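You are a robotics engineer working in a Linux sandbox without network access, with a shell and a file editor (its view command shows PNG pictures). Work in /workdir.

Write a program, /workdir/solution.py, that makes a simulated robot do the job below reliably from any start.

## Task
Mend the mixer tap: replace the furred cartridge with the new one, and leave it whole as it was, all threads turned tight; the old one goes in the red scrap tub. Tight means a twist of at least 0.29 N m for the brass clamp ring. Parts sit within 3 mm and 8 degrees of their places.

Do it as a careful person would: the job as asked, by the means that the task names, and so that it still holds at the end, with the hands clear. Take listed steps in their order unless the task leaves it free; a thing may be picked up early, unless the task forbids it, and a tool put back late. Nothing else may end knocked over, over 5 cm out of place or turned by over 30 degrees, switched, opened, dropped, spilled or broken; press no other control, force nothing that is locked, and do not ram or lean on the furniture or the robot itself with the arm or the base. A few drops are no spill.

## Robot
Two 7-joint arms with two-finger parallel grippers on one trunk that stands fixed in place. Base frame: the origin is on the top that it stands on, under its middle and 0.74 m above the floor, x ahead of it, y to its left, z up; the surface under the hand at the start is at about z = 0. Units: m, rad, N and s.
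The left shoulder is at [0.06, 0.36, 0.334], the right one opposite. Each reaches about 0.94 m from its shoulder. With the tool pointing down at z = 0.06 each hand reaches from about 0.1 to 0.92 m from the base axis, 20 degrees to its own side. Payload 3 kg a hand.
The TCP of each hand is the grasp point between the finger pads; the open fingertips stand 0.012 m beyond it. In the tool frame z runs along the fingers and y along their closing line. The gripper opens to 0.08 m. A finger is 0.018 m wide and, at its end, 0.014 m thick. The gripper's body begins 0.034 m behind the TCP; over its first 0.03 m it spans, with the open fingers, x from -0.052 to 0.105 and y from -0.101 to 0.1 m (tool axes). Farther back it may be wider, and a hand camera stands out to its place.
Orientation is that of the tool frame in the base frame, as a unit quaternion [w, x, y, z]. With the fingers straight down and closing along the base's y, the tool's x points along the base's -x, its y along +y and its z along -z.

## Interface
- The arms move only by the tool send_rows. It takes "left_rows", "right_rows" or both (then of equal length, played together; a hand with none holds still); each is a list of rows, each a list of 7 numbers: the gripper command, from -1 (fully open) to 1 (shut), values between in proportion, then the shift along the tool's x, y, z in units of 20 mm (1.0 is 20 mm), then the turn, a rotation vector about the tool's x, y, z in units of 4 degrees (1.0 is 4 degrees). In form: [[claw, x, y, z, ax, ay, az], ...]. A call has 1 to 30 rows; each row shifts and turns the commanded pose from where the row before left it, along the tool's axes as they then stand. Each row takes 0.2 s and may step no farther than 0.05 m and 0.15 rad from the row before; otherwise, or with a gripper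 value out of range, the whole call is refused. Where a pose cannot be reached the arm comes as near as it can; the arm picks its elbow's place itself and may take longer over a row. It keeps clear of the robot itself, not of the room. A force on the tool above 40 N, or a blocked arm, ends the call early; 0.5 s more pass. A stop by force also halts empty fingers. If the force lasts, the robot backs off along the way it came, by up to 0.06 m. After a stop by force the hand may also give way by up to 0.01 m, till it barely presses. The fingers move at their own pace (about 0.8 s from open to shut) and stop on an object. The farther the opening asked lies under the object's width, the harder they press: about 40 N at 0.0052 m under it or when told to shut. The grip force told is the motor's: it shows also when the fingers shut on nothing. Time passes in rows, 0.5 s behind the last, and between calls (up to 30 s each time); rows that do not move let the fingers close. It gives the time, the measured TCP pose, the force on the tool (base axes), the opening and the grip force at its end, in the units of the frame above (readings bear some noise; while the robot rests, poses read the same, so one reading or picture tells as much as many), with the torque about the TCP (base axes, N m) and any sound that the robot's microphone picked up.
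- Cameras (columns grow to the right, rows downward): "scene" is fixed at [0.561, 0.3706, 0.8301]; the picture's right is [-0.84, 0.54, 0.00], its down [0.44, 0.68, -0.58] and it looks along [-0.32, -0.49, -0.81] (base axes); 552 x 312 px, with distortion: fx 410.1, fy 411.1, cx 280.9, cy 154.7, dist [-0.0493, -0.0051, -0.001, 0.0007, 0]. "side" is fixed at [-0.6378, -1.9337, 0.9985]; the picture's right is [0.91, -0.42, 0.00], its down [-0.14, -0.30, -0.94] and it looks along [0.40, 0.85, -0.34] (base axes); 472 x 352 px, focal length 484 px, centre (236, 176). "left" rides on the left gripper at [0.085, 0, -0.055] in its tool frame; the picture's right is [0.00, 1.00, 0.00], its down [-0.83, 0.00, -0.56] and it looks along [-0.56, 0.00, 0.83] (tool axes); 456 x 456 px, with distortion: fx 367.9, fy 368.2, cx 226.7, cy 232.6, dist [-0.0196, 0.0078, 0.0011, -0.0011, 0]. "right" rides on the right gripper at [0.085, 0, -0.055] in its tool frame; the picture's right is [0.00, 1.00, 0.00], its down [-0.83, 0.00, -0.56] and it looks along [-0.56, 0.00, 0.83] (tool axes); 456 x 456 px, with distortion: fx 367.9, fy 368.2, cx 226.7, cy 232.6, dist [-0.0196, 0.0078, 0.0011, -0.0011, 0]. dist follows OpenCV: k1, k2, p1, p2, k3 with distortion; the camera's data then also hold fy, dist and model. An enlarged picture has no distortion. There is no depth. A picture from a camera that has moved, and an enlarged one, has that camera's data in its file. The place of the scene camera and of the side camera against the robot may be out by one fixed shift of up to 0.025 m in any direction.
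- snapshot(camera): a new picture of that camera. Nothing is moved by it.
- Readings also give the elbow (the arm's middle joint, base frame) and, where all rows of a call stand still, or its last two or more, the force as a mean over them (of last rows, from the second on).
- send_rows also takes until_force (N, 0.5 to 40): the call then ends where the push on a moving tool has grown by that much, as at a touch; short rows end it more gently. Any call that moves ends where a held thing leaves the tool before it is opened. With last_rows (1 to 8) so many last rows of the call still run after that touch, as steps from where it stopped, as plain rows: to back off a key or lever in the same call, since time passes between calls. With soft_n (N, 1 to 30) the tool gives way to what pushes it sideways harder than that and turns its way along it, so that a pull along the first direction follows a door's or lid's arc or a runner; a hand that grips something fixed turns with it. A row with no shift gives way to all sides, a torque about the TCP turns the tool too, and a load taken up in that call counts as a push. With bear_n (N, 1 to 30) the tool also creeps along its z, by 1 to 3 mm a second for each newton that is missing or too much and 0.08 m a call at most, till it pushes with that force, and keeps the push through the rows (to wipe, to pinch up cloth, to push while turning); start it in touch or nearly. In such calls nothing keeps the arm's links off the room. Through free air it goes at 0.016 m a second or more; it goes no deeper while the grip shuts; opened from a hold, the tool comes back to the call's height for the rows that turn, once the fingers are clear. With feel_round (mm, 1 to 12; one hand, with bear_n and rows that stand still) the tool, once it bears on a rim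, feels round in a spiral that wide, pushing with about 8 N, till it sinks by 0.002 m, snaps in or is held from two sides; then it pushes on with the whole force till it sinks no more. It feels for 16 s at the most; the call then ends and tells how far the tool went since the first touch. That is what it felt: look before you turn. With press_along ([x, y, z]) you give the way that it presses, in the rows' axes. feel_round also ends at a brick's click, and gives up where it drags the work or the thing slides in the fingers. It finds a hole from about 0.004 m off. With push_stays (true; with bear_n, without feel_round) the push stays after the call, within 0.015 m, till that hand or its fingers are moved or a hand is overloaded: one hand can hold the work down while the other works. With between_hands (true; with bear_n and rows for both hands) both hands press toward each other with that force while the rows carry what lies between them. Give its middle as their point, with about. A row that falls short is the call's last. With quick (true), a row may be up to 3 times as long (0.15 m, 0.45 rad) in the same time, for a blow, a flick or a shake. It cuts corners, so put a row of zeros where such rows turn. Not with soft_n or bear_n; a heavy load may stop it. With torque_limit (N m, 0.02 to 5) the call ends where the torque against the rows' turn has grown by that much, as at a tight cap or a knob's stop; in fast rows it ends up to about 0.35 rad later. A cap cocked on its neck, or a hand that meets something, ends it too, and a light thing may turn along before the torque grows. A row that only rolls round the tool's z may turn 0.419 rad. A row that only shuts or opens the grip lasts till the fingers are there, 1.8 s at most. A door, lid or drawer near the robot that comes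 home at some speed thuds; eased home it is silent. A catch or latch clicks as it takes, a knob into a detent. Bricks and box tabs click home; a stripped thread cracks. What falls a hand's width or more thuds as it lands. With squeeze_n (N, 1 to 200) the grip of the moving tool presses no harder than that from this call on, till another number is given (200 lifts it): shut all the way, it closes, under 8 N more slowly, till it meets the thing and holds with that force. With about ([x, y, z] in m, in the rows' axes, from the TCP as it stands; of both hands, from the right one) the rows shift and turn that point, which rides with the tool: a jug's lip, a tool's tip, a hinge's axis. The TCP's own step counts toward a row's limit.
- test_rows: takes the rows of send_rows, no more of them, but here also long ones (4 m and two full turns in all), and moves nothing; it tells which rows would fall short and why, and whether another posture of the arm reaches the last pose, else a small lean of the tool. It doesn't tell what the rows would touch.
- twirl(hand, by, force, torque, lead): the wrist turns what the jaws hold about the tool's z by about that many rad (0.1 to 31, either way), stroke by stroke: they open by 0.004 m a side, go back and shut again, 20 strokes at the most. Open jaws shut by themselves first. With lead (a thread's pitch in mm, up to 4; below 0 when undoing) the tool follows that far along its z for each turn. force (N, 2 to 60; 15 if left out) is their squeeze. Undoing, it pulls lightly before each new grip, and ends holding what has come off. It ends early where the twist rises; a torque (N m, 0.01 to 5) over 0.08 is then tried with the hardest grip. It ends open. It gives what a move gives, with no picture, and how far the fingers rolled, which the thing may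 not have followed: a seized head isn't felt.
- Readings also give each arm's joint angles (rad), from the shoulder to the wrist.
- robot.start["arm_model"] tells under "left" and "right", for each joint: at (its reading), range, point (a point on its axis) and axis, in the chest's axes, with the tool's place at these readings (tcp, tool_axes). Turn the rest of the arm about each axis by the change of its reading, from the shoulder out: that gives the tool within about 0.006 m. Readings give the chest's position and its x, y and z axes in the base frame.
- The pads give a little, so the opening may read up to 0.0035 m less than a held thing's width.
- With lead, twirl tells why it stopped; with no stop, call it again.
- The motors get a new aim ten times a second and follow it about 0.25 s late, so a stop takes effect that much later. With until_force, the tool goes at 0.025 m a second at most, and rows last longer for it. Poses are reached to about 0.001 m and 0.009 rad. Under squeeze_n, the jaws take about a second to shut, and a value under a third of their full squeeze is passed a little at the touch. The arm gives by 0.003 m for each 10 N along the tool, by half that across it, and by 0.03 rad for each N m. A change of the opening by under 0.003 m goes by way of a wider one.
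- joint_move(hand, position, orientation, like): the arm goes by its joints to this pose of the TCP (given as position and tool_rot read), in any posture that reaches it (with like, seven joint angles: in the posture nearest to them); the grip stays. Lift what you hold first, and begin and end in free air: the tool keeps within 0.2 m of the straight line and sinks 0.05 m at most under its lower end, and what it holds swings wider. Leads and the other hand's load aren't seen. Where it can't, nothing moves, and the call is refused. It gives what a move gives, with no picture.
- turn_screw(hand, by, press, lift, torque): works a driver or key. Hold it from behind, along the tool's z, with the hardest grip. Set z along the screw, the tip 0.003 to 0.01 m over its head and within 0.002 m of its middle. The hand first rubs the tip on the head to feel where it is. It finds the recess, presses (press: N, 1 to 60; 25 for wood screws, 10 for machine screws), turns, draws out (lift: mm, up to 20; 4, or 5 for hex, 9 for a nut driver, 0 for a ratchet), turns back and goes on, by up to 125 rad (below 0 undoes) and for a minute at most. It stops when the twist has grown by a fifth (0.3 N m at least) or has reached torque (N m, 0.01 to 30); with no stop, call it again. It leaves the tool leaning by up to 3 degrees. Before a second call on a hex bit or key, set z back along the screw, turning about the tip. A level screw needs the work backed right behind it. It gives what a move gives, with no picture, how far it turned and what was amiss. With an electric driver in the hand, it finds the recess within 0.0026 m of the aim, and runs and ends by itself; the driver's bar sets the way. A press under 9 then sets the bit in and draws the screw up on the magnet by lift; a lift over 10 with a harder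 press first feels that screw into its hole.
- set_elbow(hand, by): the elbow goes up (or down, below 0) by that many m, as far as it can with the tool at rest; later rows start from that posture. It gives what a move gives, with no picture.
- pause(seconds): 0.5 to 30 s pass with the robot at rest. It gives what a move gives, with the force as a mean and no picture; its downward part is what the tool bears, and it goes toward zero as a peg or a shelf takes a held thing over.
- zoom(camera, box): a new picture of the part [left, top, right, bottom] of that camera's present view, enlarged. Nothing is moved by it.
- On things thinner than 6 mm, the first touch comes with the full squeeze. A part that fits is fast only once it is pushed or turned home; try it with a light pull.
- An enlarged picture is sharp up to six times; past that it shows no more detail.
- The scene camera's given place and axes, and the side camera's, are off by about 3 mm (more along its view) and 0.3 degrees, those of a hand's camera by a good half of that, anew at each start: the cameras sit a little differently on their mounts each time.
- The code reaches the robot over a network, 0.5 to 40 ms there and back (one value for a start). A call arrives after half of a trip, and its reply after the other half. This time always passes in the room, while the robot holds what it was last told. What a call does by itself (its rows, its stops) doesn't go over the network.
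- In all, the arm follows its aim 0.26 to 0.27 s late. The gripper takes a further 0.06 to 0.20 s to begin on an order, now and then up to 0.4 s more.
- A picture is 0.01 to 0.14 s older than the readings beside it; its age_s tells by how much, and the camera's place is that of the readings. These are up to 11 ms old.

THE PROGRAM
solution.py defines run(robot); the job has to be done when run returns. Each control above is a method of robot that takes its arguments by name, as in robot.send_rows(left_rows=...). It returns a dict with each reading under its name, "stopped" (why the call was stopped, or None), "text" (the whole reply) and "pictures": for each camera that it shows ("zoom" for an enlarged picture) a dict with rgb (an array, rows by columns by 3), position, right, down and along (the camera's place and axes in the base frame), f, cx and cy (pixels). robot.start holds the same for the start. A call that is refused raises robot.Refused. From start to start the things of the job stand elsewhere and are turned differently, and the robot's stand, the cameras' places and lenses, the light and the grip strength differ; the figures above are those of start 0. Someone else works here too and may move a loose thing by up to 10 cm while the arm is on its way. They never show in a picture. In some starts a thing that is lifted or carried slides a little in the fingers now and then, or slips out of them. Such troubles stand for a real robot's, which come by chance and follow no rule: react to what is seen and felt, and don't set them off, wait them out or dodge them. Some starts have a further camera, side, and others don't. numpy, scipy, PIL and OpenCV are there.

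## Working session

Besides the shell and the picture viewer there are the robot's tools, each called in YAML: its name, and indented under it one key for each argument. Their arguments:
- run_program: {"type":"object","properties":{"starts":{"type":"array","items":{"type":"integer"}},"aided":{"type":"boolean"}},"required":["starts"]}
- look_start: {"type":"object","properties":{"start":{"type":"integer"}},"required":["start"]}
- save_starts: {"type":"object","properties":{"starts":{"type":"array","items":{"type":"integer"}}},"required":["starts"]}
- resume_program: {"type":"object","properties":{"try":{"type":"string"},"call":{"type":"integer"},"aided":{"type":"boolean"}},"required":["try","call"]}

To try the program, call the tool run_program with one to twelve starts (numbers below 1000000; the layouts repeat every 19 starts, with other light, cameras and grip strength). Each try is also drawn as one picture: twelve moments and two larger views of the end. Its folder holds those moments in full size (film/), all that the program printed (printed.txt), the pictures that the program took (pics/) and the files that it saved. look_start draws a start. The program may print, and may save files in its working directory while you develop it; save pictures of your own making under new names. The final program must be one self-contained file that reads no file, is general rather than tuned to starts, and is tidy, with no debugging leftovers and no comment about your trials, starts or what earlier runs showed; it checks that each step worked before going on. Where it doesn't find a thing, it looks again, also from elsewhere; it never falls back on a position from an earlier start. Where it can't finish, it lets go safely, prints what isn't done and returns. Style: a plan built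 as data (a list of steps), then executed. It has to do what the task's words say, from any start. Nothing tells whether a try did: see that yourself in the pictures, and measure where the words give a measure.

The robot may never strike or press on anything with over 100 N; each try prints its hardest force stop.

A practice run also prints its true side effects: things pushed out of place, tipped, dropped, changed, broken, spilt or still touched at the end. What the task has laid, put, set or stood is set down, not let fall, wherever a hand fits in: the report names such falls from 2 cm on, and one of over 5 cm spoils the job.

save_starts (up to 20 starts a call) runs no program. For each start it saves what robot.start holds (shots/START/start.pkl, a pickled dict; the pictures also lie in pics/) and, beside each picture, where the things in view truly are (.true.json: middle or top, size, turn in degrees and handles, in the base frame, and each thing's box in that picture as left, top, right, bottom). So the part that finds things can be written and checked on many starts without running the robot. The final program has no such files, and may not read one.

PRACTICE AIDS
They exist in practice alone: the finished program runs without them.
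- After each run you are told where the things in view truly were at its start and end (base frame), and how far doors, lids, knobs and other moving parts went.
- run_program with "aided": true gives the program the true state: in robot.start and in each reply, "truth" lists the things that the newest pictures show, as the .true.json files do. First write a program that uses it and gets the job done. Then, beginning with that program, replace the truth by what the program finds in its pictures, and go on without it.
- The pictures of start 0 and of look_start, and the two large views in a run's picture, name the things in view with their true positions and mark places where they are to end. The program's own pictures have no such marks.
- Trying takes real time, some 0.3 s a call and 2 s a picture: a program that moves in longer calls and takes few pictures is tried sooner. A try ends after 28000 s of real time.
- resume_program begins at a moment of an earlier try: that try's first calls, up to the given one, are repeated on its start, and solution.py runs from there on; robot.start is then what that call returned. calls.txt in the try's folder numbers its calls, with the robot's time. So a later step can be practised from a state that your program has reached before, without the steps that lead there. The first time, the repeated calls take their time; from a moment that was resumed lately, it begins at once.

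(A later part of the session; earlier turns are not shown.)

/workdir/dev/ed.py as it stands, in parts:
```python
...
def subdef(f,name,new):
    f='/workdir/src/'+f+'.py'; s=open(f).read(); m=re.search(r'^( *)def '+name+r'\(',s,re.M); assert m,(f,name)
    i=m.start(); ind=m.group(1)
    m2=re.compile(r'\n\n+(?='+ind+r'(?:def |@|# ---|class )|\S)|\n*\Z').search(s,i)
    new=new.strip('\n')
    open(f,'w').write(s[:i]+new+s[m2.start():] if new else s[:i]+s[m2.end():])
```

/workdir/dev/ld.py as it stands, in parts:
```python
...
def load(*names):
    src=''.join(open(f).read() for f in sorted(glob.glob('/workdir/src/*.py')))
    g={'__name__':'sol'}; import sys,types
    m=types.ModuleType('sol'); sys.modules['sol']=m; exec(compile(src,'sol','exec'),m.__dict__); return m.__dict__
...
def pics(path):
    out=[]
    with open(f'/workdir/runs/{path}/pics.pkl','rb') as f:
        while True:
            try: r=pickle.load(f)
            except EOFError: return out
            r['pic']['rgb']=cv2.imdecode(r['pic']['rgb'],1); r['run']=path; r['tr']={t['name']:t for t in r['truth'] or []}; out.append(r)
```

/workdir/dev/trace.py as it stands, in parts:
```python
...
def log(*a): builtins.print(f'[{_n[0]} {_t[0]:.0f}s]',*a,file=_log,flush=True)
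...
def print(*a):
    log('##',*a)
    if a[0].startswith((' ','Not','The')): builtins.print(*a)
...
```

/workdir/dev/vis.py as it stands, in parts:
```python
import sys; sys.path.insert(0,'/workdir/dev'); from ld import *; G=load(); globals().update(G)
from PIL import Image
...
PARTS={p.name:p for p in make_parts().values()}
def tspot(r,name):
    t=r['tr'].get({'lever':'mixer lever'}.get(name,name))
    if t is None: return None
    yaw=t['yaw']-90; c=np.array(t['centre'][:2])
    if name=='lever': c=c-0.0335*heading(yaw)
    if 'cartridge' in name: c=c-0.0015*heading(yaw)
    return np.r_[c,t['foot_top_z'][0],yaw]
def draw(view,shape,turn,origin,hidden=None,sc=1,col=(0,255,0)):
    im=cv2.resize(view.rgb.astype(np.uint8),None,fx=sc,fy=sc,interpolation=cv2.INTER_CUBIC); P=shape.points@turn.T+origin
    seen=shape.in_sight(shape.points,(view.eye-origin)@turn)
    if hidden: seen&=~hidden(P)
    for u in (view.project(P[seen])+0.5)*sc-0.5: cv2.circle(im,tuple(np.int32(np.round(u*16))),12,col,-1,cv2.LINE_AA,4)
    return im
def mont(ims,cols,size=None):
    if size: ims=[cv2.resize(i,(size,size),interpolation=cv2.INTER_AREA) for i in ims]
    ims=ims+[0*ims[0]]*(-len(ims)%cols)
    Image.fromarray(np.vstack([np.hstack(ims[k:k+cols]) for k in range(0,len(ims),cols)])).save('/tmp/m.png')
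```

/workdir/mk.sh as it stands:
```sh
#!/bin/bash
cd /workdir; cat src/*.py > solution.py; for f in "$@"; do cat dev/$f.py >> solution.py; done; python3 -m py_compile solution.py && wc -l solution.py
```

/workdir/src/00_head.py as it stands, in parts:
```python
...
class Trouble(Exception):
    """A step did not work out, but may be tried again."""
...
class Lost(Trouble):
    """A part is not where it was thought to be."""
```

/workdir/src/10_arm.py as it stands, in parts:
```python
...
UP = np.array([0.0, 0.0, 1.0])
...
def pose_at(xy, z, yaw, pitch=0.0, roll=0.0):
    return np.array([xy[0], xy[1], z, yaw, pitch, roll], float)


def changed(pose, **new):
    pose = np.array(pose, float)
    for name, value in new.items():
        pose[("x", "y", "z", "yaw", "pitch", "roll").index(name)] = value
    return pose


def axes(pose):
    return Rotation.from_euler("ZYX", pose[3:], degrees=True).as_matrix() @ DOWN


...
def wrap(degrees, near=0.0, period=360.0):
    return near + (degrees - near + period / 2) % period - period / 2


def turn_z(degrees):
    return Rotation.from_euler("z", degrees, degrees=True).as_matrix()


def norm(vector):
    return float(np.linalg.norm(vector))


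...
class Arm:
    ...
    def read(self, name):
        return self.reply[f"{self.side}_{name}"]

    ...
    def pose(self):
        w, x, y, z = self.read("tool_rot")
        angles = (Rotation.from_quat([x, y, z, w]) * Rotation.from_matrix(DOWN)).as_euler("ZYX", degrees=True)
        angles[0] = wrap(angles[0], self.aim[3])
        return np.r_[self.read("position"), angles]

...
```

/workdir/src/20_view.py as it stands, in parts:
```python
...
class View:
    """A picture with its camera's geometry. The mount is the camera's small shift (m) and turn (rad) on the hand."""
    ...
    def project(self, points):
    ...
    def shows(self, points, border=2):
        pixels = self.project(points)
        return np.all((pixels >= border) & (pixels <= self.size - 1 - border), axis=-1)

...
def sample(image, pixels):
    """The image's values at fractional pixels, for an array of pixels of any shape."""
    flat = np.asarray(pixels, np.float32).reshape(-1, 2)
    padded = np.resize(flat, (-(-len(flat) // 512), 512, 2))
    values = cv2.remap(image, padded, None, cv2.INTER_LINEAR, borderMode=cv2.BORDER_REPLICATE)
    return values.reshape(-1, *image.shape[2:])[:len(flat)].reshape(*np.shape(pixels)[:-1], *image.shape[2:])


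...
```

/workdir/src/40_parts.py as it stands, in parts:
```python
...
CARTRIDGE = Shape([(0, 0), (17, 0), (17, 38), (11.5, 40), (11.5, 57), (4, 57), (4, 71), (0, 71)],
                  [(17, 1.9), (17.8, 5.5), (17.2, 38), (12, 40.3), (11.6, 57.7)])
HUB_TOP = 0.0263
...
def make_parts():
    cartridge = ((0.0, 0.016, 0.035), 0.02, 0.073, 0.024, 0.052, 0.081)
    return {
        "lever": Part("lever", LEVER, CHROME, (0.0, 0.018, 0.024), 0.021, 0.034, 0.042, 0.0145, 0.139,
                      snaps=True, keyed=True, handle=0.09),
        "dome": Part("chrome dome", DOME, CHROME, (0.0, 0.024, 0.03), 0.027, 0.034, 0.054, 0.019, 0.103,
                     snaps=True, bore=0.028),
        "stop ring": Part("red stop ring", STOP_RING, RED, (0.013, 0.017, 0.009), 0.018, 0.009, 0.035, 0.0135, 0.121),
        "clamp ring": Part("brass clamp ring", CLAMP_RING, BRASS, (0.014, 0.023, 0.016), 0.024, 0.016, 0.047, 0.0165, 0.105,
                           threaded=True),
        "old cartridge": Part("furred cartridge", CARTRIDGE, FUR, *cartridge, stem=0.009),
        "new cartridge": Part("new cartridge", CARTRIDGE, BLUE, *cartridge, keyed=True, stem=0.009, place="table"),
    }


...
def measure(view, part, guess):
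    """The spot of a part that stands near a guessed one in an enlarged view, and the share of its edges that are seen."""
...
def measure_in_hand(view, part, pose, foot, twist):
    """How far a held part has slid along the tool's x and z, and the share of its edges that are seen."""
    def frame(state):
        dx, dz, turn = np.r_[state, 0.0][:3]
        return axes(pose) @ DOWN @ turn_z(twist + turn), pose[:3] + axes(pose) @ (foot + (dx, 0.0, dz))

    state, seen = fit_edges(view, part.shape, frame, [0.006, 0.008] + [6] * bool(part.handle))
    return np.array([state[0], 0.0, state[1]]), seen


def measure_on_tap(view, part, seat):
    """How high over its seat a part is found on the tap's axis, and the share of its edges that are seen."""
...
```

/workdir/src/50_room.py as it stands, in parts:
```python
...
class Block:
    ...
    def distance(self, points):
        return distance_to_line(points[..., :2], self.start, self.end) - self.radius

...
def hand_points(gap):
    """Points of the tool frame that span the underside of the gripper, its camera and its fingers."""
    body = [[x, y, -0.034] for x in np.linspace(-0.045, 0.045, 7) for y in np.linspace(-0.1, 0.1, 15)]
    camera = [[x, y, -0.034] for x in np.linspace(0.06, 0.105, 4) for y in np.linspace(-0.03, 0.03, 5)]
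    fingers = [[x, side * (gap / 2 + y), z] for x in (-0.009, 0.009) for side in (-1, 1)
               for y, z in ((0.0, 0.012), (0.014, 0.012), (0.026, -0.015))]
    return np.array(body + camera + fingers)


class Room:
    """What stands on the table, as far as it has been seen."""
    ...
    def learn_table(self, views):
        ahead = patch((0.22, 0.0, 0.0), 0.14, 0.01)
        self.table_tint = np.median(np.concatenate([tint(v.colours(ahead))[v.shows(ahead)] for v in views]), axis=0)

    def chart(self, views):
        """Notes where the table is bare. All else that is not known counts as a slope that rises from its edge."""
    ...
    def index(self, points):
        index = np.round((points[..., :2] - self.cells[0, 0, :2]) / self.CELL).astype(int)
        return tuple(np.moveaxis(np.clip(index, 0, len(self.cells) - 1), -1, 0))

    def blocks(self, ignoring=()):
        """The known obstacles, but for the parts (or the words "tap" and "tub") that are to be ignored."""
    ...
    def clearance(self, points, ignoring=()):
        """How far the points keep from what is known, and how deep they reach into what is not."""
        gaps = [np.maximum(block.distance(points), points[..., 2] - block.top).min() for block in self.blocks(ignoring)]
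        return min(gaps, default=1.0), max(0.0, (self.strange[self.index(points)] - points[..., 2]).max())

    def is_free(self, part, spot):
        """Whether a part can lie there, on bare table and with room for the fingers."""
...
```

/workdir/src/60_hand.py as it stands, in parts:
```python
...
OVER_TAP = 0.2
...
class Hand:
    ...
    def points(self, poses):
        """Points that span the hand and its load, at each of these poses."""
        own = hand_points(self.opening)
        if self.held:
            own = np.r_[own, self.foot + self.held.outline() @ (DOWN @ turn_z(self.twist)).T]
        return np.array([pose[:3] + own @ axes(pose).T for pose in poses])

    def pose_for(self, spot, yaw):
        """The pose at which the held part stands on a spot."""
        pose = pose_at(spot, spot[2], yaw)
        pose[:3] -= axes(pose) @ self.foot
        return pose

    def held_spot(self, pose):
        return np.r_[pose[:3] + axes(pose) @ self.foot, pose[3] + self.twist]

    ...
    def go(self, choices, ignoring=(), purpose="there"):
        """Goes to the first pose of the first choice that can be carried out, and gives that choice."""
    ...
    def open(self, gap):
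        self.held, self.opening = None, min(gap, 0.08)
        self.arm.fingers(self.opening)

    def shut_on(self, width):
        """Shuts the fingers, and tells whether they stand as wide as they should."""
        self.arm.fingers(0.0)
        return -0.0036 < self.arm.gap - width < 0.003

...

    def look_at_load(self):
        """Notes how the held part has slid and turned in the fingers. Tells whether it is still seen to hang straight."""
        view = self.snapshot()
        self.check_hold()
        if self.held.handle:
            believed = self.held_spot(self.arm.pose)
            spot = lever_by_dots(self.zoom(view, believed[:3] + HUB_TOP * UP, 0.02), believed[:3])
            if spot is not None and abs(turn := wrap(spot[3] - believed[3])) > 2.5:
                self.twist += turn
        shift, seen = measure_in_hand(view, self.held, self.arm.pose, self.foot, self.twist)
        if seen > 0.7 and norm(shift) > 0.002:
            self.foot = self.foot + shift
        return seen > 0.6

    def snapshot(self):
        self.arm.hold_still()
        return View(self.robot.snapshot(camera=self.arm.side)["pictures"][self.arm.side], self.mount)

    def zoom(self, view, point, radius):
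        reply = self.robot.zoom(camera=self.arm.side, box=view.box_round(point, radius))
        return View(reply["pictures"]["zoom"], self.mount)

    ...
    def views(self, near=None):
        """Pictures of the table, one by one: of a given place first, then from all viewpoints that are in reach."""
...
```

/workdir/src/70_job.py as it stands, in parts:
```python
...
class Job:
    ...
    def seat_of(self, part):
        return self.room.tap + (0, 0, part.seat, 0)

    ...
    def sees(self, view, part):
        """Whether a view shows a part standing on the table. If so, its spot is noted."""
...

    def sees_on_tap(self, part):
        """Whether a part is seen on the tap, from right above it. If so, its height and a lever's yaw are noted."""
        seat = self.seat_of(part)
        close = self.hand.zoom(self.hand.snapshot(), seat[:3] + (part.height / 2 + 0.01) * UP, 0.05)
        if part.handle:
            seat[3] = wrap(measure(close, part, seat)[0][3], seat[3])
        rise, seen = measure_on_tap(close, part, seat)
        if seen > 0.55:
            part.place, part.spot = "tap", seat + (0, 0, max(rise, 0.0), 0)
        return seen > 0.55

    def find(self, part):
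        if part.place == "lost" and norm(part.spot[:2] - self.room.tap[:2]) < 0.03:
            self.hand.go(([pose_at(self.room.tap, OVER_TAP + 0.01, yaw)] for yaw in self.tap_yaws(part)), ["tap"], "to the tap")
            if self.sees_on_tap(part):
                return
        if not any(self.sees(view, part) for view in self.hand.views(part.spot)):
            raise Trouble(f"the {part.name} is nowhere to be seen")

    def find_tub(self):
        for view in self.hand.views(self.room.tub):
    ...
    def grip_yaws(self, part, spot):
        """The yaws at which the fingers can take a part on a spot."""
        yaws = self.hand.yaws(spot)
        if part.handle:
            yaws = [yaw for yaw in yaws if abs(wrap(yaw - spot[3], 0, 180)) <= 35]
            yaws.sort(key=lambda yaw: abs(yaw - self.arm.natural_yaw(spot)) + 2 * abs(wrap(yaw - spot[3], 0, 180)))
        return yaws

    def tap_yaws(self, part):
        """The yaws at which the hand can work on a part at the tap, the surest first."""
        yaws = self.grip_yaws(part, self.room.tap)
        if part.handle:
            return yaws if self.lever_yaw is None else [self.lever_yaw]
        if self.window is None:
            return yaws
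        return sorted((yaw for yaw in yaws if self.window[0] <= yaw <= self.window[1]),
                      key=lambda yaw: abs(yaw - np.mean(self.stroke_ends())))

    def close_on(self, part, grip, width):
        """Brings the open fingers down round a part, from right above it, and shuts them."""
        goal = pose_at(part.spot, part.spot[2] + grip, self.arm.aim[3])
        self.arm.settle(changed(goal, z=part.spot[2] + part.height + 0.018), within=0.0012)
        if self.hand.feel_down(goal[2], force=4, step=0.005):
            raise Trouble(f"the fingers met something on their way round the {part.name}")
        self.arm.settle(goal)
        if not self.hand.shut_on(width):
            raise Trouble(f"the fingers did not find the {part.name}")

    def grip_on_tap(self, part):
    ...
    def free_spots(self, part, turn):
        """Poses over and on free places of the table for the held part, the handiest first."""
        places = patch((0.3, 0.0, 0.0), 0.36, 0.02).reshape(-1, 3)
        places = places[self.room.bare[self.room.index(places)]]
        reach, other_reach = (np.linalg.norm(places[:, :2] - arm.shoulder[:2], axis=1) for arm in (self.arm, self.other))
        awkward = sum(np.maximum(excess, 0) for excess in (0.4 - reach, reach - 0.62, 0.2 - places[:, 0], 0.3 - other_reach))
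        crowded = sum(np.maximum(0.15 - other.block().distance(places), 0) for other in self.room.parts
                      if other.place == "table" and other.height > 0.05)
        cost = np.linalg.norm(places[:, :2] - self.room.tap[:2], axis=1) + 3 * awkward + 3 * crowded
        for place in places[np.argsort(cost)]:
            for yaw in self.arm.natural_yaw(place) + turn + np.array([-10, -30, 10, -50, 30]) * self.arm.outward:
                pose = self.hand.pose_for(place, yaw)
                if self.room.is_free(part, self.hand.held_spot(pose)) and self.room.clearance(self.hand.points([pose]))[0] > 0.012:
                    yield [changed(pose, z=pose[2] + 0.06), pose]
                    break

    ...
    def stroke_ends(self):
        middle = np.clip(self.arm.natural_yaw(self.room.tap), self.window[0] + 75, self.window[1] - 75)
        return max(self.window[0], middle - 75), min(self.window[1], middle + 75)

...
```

View /tmp/m.png

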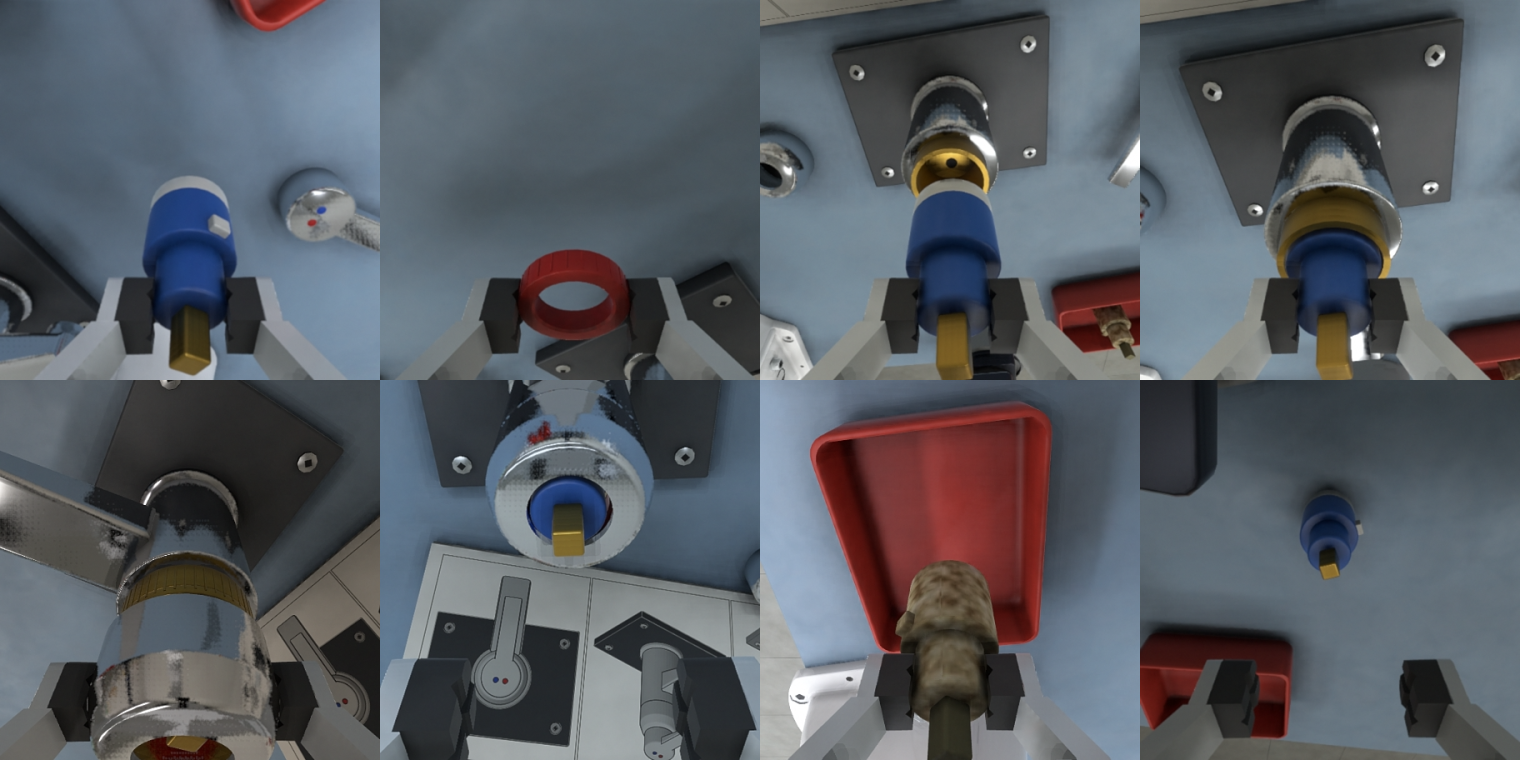

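```bash
cd /workdir && cat > /tmp/a.py <<'EOF'
exec(open('dev/vis.py').read())
ims=[]
for run in ('021_start4','021_start0','021_start16','021_start11'):
    P=pics(run); parts=make_parts(); room=Room(list(parts.values()),[np.array([0.06,0.36,0.33]),np.array([0.06,-0.36,0.33])])
    V=[View(r['pic']) for r in P if r['kind']=='snapshot' and r['pose'][2]>0.4 and r['n']<20]
    room.learn_table(V); r=[r for r in P if r['held']][0]; room.tap=r['tap']
    for p in parts.values():
        p.spot=r['spots'][p.name][1] if p.name=='new cartridge' else room.tap+(0,0,p.seat,0)
    room.tub=[t for t in map(find_tub,V) if t is not None][-1]
    room.chart(V)
    im=np.zeros(room.bare.shape+(3,),np.uint8); im[room.bare]=(0,110,0); im[...,0]=np.clip(room.strange*1000,0,255)
    for b in room.blocks(): im[b.distance(room.cells)<0]=(80,80,255)
    for v in (0.0,0.2,0.4,0.6): im[room.index(np.array([v,0,0]))[0],::4]=200
    for v in (-0.4,-0.2,0,0.2,0.4): im[::4,room.index(np.array([0,v,0]))[1]]=200
    ims.append(cv2.resize(np.ascontiguousarray(im[::-1,::-1][30:230,30:250]),None,fx=2,fy=2,interpolation=0)); print(run,len(V))
    if run=='021_start4': extra=[cv2.resize(v.rgb.astype(np.uint8),(440,400)) for v in V]
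mont(ims+extra,3)
EOF
python3 /tmp/a.py
```

```text
021_start4 2
021_start0 2
021_start16 2
021_start11 2
```

View /tmp/m.png

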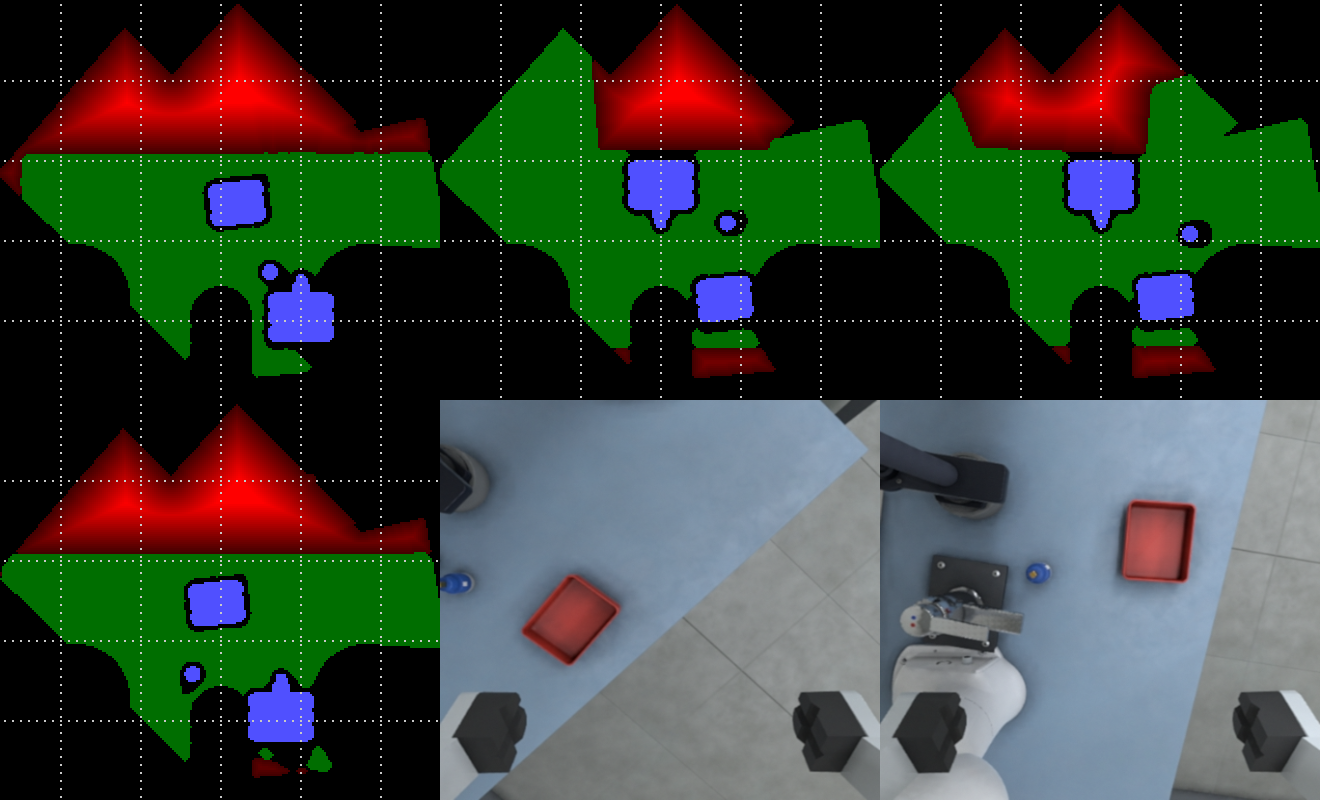

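```bash
cd /workdir && cat > /tmp/a.py <<'EOF'
exec(open('dev/vis.py').read())
import glob,pickle,collections
R=[r for d in sorted(glob.glob('runs/021_*')+glob.glob('runs/019_*')) for r in pics(d.split('/')[1])]
H=[r for r in R if r['tag']=='look_at_load']; T=[r for r in R if r['tag'].startswith('sees_on_tap') and r['kind']=='zoom']
pickle.dump((H,T),open('/tmp/HT.pkl','wb'))
order=['new cartridge','brass clamp ring','red stop ring','chrome dome','lever']
res=collections.defaultdict(list)
for r in T:
    name=r['tag'][12:]; v=View(r['pic'],r['mount']); k=order.index(name)
    if r['run']=='021_start12' and name=='lever': continue
    for j in (k,k+1):
        if j<5:
            p=PARTS[order[j]]; rise,seen=measure_on_tap(v,p,r['tap']+(0,0,p.seat,0)); res[order[j],j==k].append((round(seen,2),round(rise*1000)))
for k,v in res.items(): print(k,sorted(v))
EOF
time python3 /tmp/a.py
```

```text
('new cartridge', True) [(0.88, 0), (0.88, 0), (0.89, 0), (0.9, 0), (0.9, 0), (0.91, 0), (0.91, 0), (0.91, 1), (0.92, 1), (0.93, 1), (0.94, 0), (0.94, 0), (0.94, 0), (0.95, 1)]
('brass clamp ring', False) [(0.65, 0), (0.65, 1), (0.66, 0), (0.67, 0), (0.68, 2), (0.69, -7), (0.69, -2), (0.69, -1), (0.7, -5), (0.72, -1), (0.73, -2), (0.73, -1), (0.74, -3), (0.82, -9)]
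('brass clamp ring', True) [(0.8, 1), (0.81, 0), (0.81, 4), (0.83, 0), (0.83, 0), (0.83, 5), (0.84, 0), (0.84, 1), (0.84, 4), (0.84, 4), (0.85, 0), (0.85, 0), (0.85, 0), (0.85, 4), (0.85, 4), (0.85, 4), (0.85, 5), (0.86, 0), (0.86, 0), (0.86, 4), (0.86, 4), (0.86, 5), (0.87, -1), (0.87, 4), (0.87, 5), (0.87, 5), (0.88, 0), (0.88, 0)]
('red stop ring', False) [(0.51, 7), (0.52, -4), (0.53, 5), (0.54, -4), (0.55, -4), (0.55, 5), (0.56, -5), (0.56, -4), (0.56, -4), (0.56, 12), (0.56, 15), (0.57, 0), (0.57, 7), (0.57, 8), (0.58, -5), (0.58, -4), (0.58, 0), (0.58, 0), (0.58, 5), (0.58, 10), (0.59, -1), (0.59, 12), (0.6, 1), (0.6, 6), (0.62, 6), (0.62, 10), (0.63, 9), (0.65, 9)]
('red stop ring', True) [(0.8, 0), (0.81, 0), (0.82, 0), (0.82, 0), (0.82, 1), (0.83, 0), (0.84, 1), (0.84, 1), (0.84, 1), (0.85, 0), (0.85, 1), (0.86, 0), (0.87, 0), (0.89, 0)]
('chrome dome', False) [(0.65, -3), (0.65, -2), (0.67, -2), (0.69, -4), (0.7, -3), (0.71, -2), (0.71, -2), (0.72, -3), (0.72, -3), (0.73, -4), (0.74, -2), (0.75, -3), (0.76, -5), (0.76, -2)]
('chrome dome', True) [(0.89, 1), (0.89, 1), (0.9, 1), (0.91, 1), (0.91, 1), (0.91, 1), (0.91, 1), (0.91, 1), (0.92, 1), (0.92, 1), (0.92, 1), (0.92, 1), (0.93, 1), (0.94, 1)]
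('lever', False) [(0.35, -6), (0.38, -5), (0.38, -4), (0.39, -6), (0.4, -5), (0.41, -7), (0.43, -9), (0.47, -7), (0.47, -7), (0.47, -3), (0.48, -7), (0.48, -7), (0.6, -7), (0.61, -7)]
('lever', True) [(0.77, 0), (0.83, 0), (0.85, 0), (0.88, 1), (0.91, 0), (0.92, 1), (0.93, -1), (0.93, 1), (0.94, 0), (0.95, 1), (0.96, 0)]
real	2m27.678s
user	4m11.801s
sys	0m25.910s
```

```bash
cd /workdir && cat > /tmp/h.py <<'EOF'
exec(open('dev/vis.py').read())
import pickle,collections
H,T=pickle.load(open('/tmp/HT.pkl','rb'))
res=collections.defaultdict(list)
for r in H:
    if r['kind']!='snapshot': continue
    p=PARTS[r['held']]; t=tspot(r,p.name)
    if t is None: continue
    v=View(r['pic'],r['mount']); true=axes(r['pose']).T@(t[:3]-r['pose'][:3])-r['foot']
    sh,seen=measure_in_hand(v,p,r['pose'],r['foot'],r['twist'])
    res[p.name].append([*(1000*(sh-true))[[0,2]],seen,1000*true[2],int(r['run'].split('start')[1]),r['n']])
for k,v in res.items():
    v=np.array(v); print(k,len(v),'mean',v[:,:2].mean(0),'sd',v[:,:2].std(0),'seen min',v[:,2].min()); e=np.abs(v[:,:2]-np.median(v[:,:2],0)).max(1); print(v[np.argsort(-e)[:3]])
EOF
time python3 /tmp/h.py; cat > /tmp/a.py <<'EOF'
exec(open('dev/vis.py').read())
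import pickle
H,T=pickle.load(open('/tmp/HT.pkl','rb')); ims=[]
for name in PARTS:
    r=[r for r in H if r['held']==name and r['kind']=='snapshot' and r['run']=='021_start13'][0]
    t=tspot(r,name); v=View(r['pic'],r['mount'])
    ims.append(draw(v,PARTS[name].shape,turn_z(t[3]),t[:3],sc=2)[360:,180:732])
mont(ims,3)
EOF
python3 /tmp/a.py
```

```text
lever 31 mean [ 0.7  -1.05] sd [0.62 0.57] seen min 0.8061224489795918
[[  1.96  -1.94   0.87   0.2    9.   435.  ]
 [  1.83  -1.65   0.82   0.1   11.   664.  ]
 [  1.78  -1.33   0.97   0.79   1.   105.  ]]
chrome dome 29 mean [ 0.84 -0.71] sd [1.32 0.83] seen min 0.75
[[ -2.59   1.62   0.75  -0.44  16.    61.  ]
 [ -1.77   0.69   0.79   0.1   10.   565.  ]
 [ -1.64   1.01   0.79  -1.66  11.    62.  ]]
red stop ring 29 mean [-0.01 -0.11] sd [0.67 0.54] seen min 0.8679245283018868
[[ -2.45   1.63   0.87  -0.    10.   536.  ]
 [  1.33  -0.87   0.99   0.39   1.   147.  ]
 [ -0.8    0.92   0.99  -1.33  16.    86.  ]]
brass clamp ring 28 mean [-0.49 -0.22] sd [0.65 0.52] seen min 0.9906542056074766
[[  1.37  -1.84   1.     0.4   13.   256.  ]
 [  0.73  -0.51   0.99  -0.2   12.   245.  ]
 [  0.57  -0.63   1.    -0.    15.   272.  ]]
furred cartridge 14 mean [-0.1  -0.27] sd [0.96 0.79] seen min 0.8272727272727273
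[[ -0.33  -1.89   0.86  -0.11  14.   199.  ]
 [  1.41  -0.41   0.83   0.13   9.   199.  ]
 [ -1.71   0.44   0.9   -0.24  16.   193.  ]]
new cartridge 17 mean [ 0.11 -0.93] sd [1.25 1.92] seen min 0.7647058823529411
[[ -1.71  -6.27   0.76   7.5    4.   285.  ]
 [ -3.91   2.66   0.93   3.3   16.   365.  ]
 [  1.48  -3.8    0.86   5.5   16.   356.  ]]
real	0m16.736s
user	0m21.896s
sys	0m1.667s
```

View /tmp/m.png

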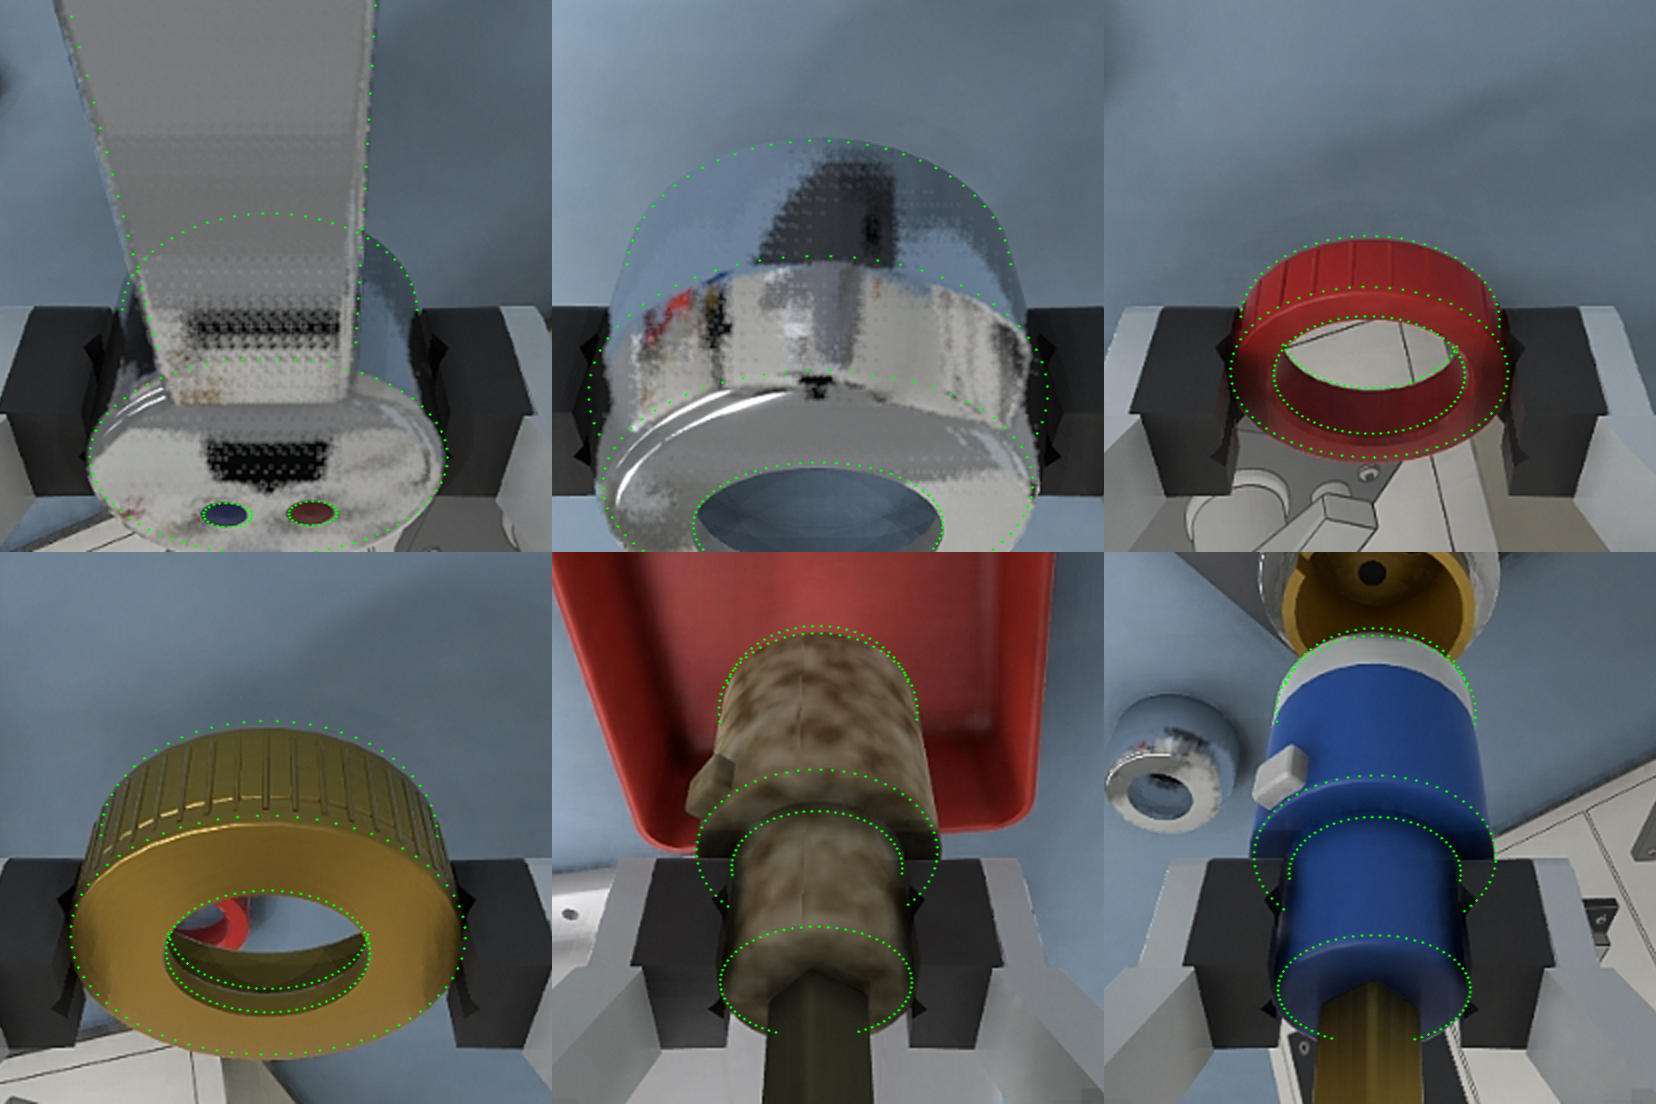

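```bash
cd /workdir && cat > /tmp/a.py <<'EOF'
exec(open('dev/vis.py').read())
import pickle,glob
H,T=pickle.load(open('/tmp/HT.pkl','rb'))
Z=[r for d in sorted(glob.glob('runs/021_*')) for r in pics(d.split('/')[1]) if r['kind']=='zoom' and r['tag'].startswith(('pick_up','find '))]
pickle.dump(Z,open('/tmp/Z.pkl','wb'))
ims=[]
for name in ('new cartridge','chrome dome','lever','brass clamp ring','red stop ring'):
    p=PARTS[name]; rs=np.arange(8,30.01,0.25); zs=np.arange(-3,62,0.25); S=[]
    for group in ([r for r in H if r['held']==name and r['kind']=='snapshot'],[r for r in Z if r['tag'].endswith(name)]):
        acc=np.zeros((len(zs),len(rs))); cnt=0*acc
        for r in group:
            t=tspot(r,name); tr=r['tr'].get({'lever':'mixer lever'}.get(name,name))
            if t is None or tr['tilt']>0: continue
            v=View(r['pic'],r['mount']); im=np.log(cv2.GaussianBlur(v.rgb,(0,0),0.8)+20)
            gx,gy=cv2.Sobel(im,-1,1,0)/8,cv2.Sobel(im,-1,0,1)/8
            a=np.radians(np.arange(0,360,10)); R_,Z_,A=np.meshgrid(rs/1000,zs/1000,a)
            P=np.stack([R_*np.cos(A),R_*np.sin(A),Z_],-1)+t[:3]; Tn=np.stack([-np.sin(A),np.cos(A),0*A],-1)
            u=v.project(P); n=(v.project(P+1e-4*Tn)-u)[...,::-1]*(1,-1); n/=np.linalg.norm(n,axis=-1,keepdims=True)+1e-9
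            s=np.linalg.norm(sample(gx,u)*n[...,:1]+sample(gy,u)*n[...,1:],axis=-1); s=s/(s+0.04)
            e=(v.eye-t[:3])[:2]; front=(np.cos(A)*e[0]+np.sin(A)*e[1])>-0.2*norm(e)
            w=v.shows(P)*front; acc+=(s*w).sum(-1); cnt+=w.sum(-1)
        S.append(acc/np.maximum(cnt,1))
    im=np.uint8(np.clip(np.stack([S[0],S[1],S[1]],-1)*480,0,255))[::-1]
    im=cv2.resize(im,None,fx=3,fy=3,interpolation=0)
    for z in range(0,61,5):
        y=int((len(zs)-1-(z+3)*4)*3+1); im[y,::6]=255; cv2.putText(im,str(z),(0,y),0,0.35,(255,255,0))
    for x in range(10,30,5): im[::6,(x-8)*12+1]=255; cv2.putText(im,str(x),((x-8)*12,10),0,0.35,(255,255,0))
    ims.append(im)
mont(ims,5)
EOF
time python3 /tmp/a.py
```

```text
real	2m42.818s
user	2m35.081s
sys	0m11.259s
```

View /tmp/m.png

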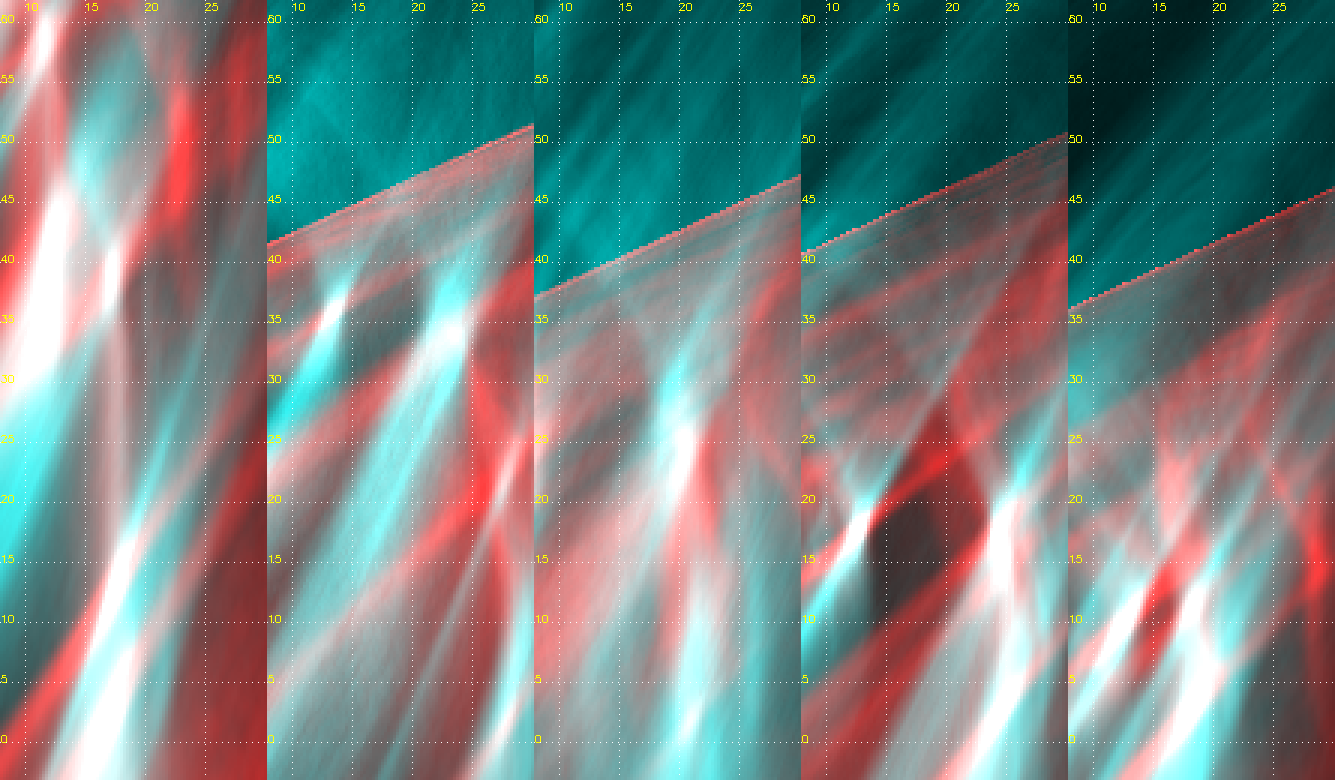

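```bash
cd /workdir && cat > /tmp/e.py <<'EOF'
import sys; sys.path.insert(0,'/workdir/dev'); from ed import *
sub('40_parts','[(17, 1.9), (17.8, 5.5), (17.2, 38),','[(17, 1.9), (17.4, 12.5), (17.2, 38),')
sub('40_parts','[0.006, 0.008] + [6]','[0.005, 0.011] + [6]')
sub('50_room','np.linspace(-0.045, 0.045, 7)','np.linspace(-0.052, 0.045, 7)')
subdef('70_job','sees_on_tap','''
    def sees_on_tap(self, part):
        """Whether a part is seen on the tap, from right above it. If so, its height and a lever's yaw are noted."""
        seat = self.seat_of(part)
        close = self.hand.zoom(self.hand.snapshot(), seat[:3] + (part.height / 2 + 0.01) * UP, 0.05)
        if part.handle:
            seat[3] = wrap(measure(close, part, seat)[0][3], seat[3])
        rise, seen = measure_on_tap(close, part, seat)
        if seen < 0.72 or rise < -0.0025:
            return False
        part.place, part.spot = "tap", seat + (0, 0, max(rise, 0.0), 0)
        return True
''')
subdef('70_job','find','''
    def find(self, part):
        """Looks for a part all over the table, and then on the tap."""
        if any(self.sees(view, part) for view in self.hand.views(part.spot)):
            return
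        self.hand.go(([pose_at(self.room.tap, OVER_TAP, yaw)] for yaw in self.tap_yaws(part)), ["tap"], "to the tap")
        if not self.sees_on_tap(part):
            raise Trouble(f"the {part.name} is nowhere to be seen")
''')
subdef('70_job','tap_yaws','''
    def tap_yaws(self, part):
        """The yaws at which the hand can work on a part at the tap, the surest first."""
        yaws = self.grip_yaws(part, self.room.tap)
        if self.window is None:
            return yaws
        within = sorted((yaw for yaw in yaws if self.window[0] <= yaw <= self.window[1]),
                        key=lambda yaw: abs(yaw - np.mean(self.stroke_ends())))
        return [self.lever_yaw] + within if part.handle else within
''')
sub('70_job','''        if not self.hand.shut_on(width):
            raise Trouble(f"the fingers did not find the {part.name}")''','''        if not self.hand.shut_on(width):
            part.place = "lost"
            raise Lost(f"the fingers did not find the {part.name}")''')
sub('70_job','''                pose = self.hand.pose_for(place, yaw)
                if self.room.is_free(part, self.hand.held_spot(pose)) and self.room.clearance(self.hand.points([pose]))[0] > 0.012:
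                    yield [changed(pose, z=pose[2] + 0.06), pose]
''','''                pose = self.hand.pose_for(place, yaw)
                if self.room.is_free(part, self.hand.held_spot(pose)) and self.room.clearance(self.hand.points([pose]))[0] > 0.012:
                    yield [changed(pose, z=pose[2] + 0.06), changed(pose, yaw=yaw - 2 * turn), pose]
''')
sub('70_job','''        """Poses over and on free places of the table for the held part, the handiest first."""''','''        """Poses over and on free places of the table for the held part, the handiest first.

        The hand stands turned by the given angle there, and has room to take the part anew turned the other way.
        """''')
EOF
python3 /tmp/e.py; python3 /tmp/h.py | grep -A3 cartridge; ./mk.sh trace
```

```text
furred cartridge 14 mean [-0.65 -0.31] sd [0.71 0.91] seen min 0.8348623853211009
[[ -1.65   1.49   0.9   -0.46   6.   293.  ]
 [ -0.68  -1.8    0.83  -0.11  14.   199.  ]
 [  0.87  -1.62   0.85   0.13   9.   199.  ]]
new cartridge 17 mean [-0.15 -0.64] sd [1.01 1.28] seen min 0.8409090909090909
[[ -3.6    2.43   0.94   3.3   16.   365.  ]
 [  0.83  -2.85   0.92   5.5   16.   356.  ]
 [ -0.68   0.78   0.94  -0.     4.   309.  ]]
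1571 solution.py
```

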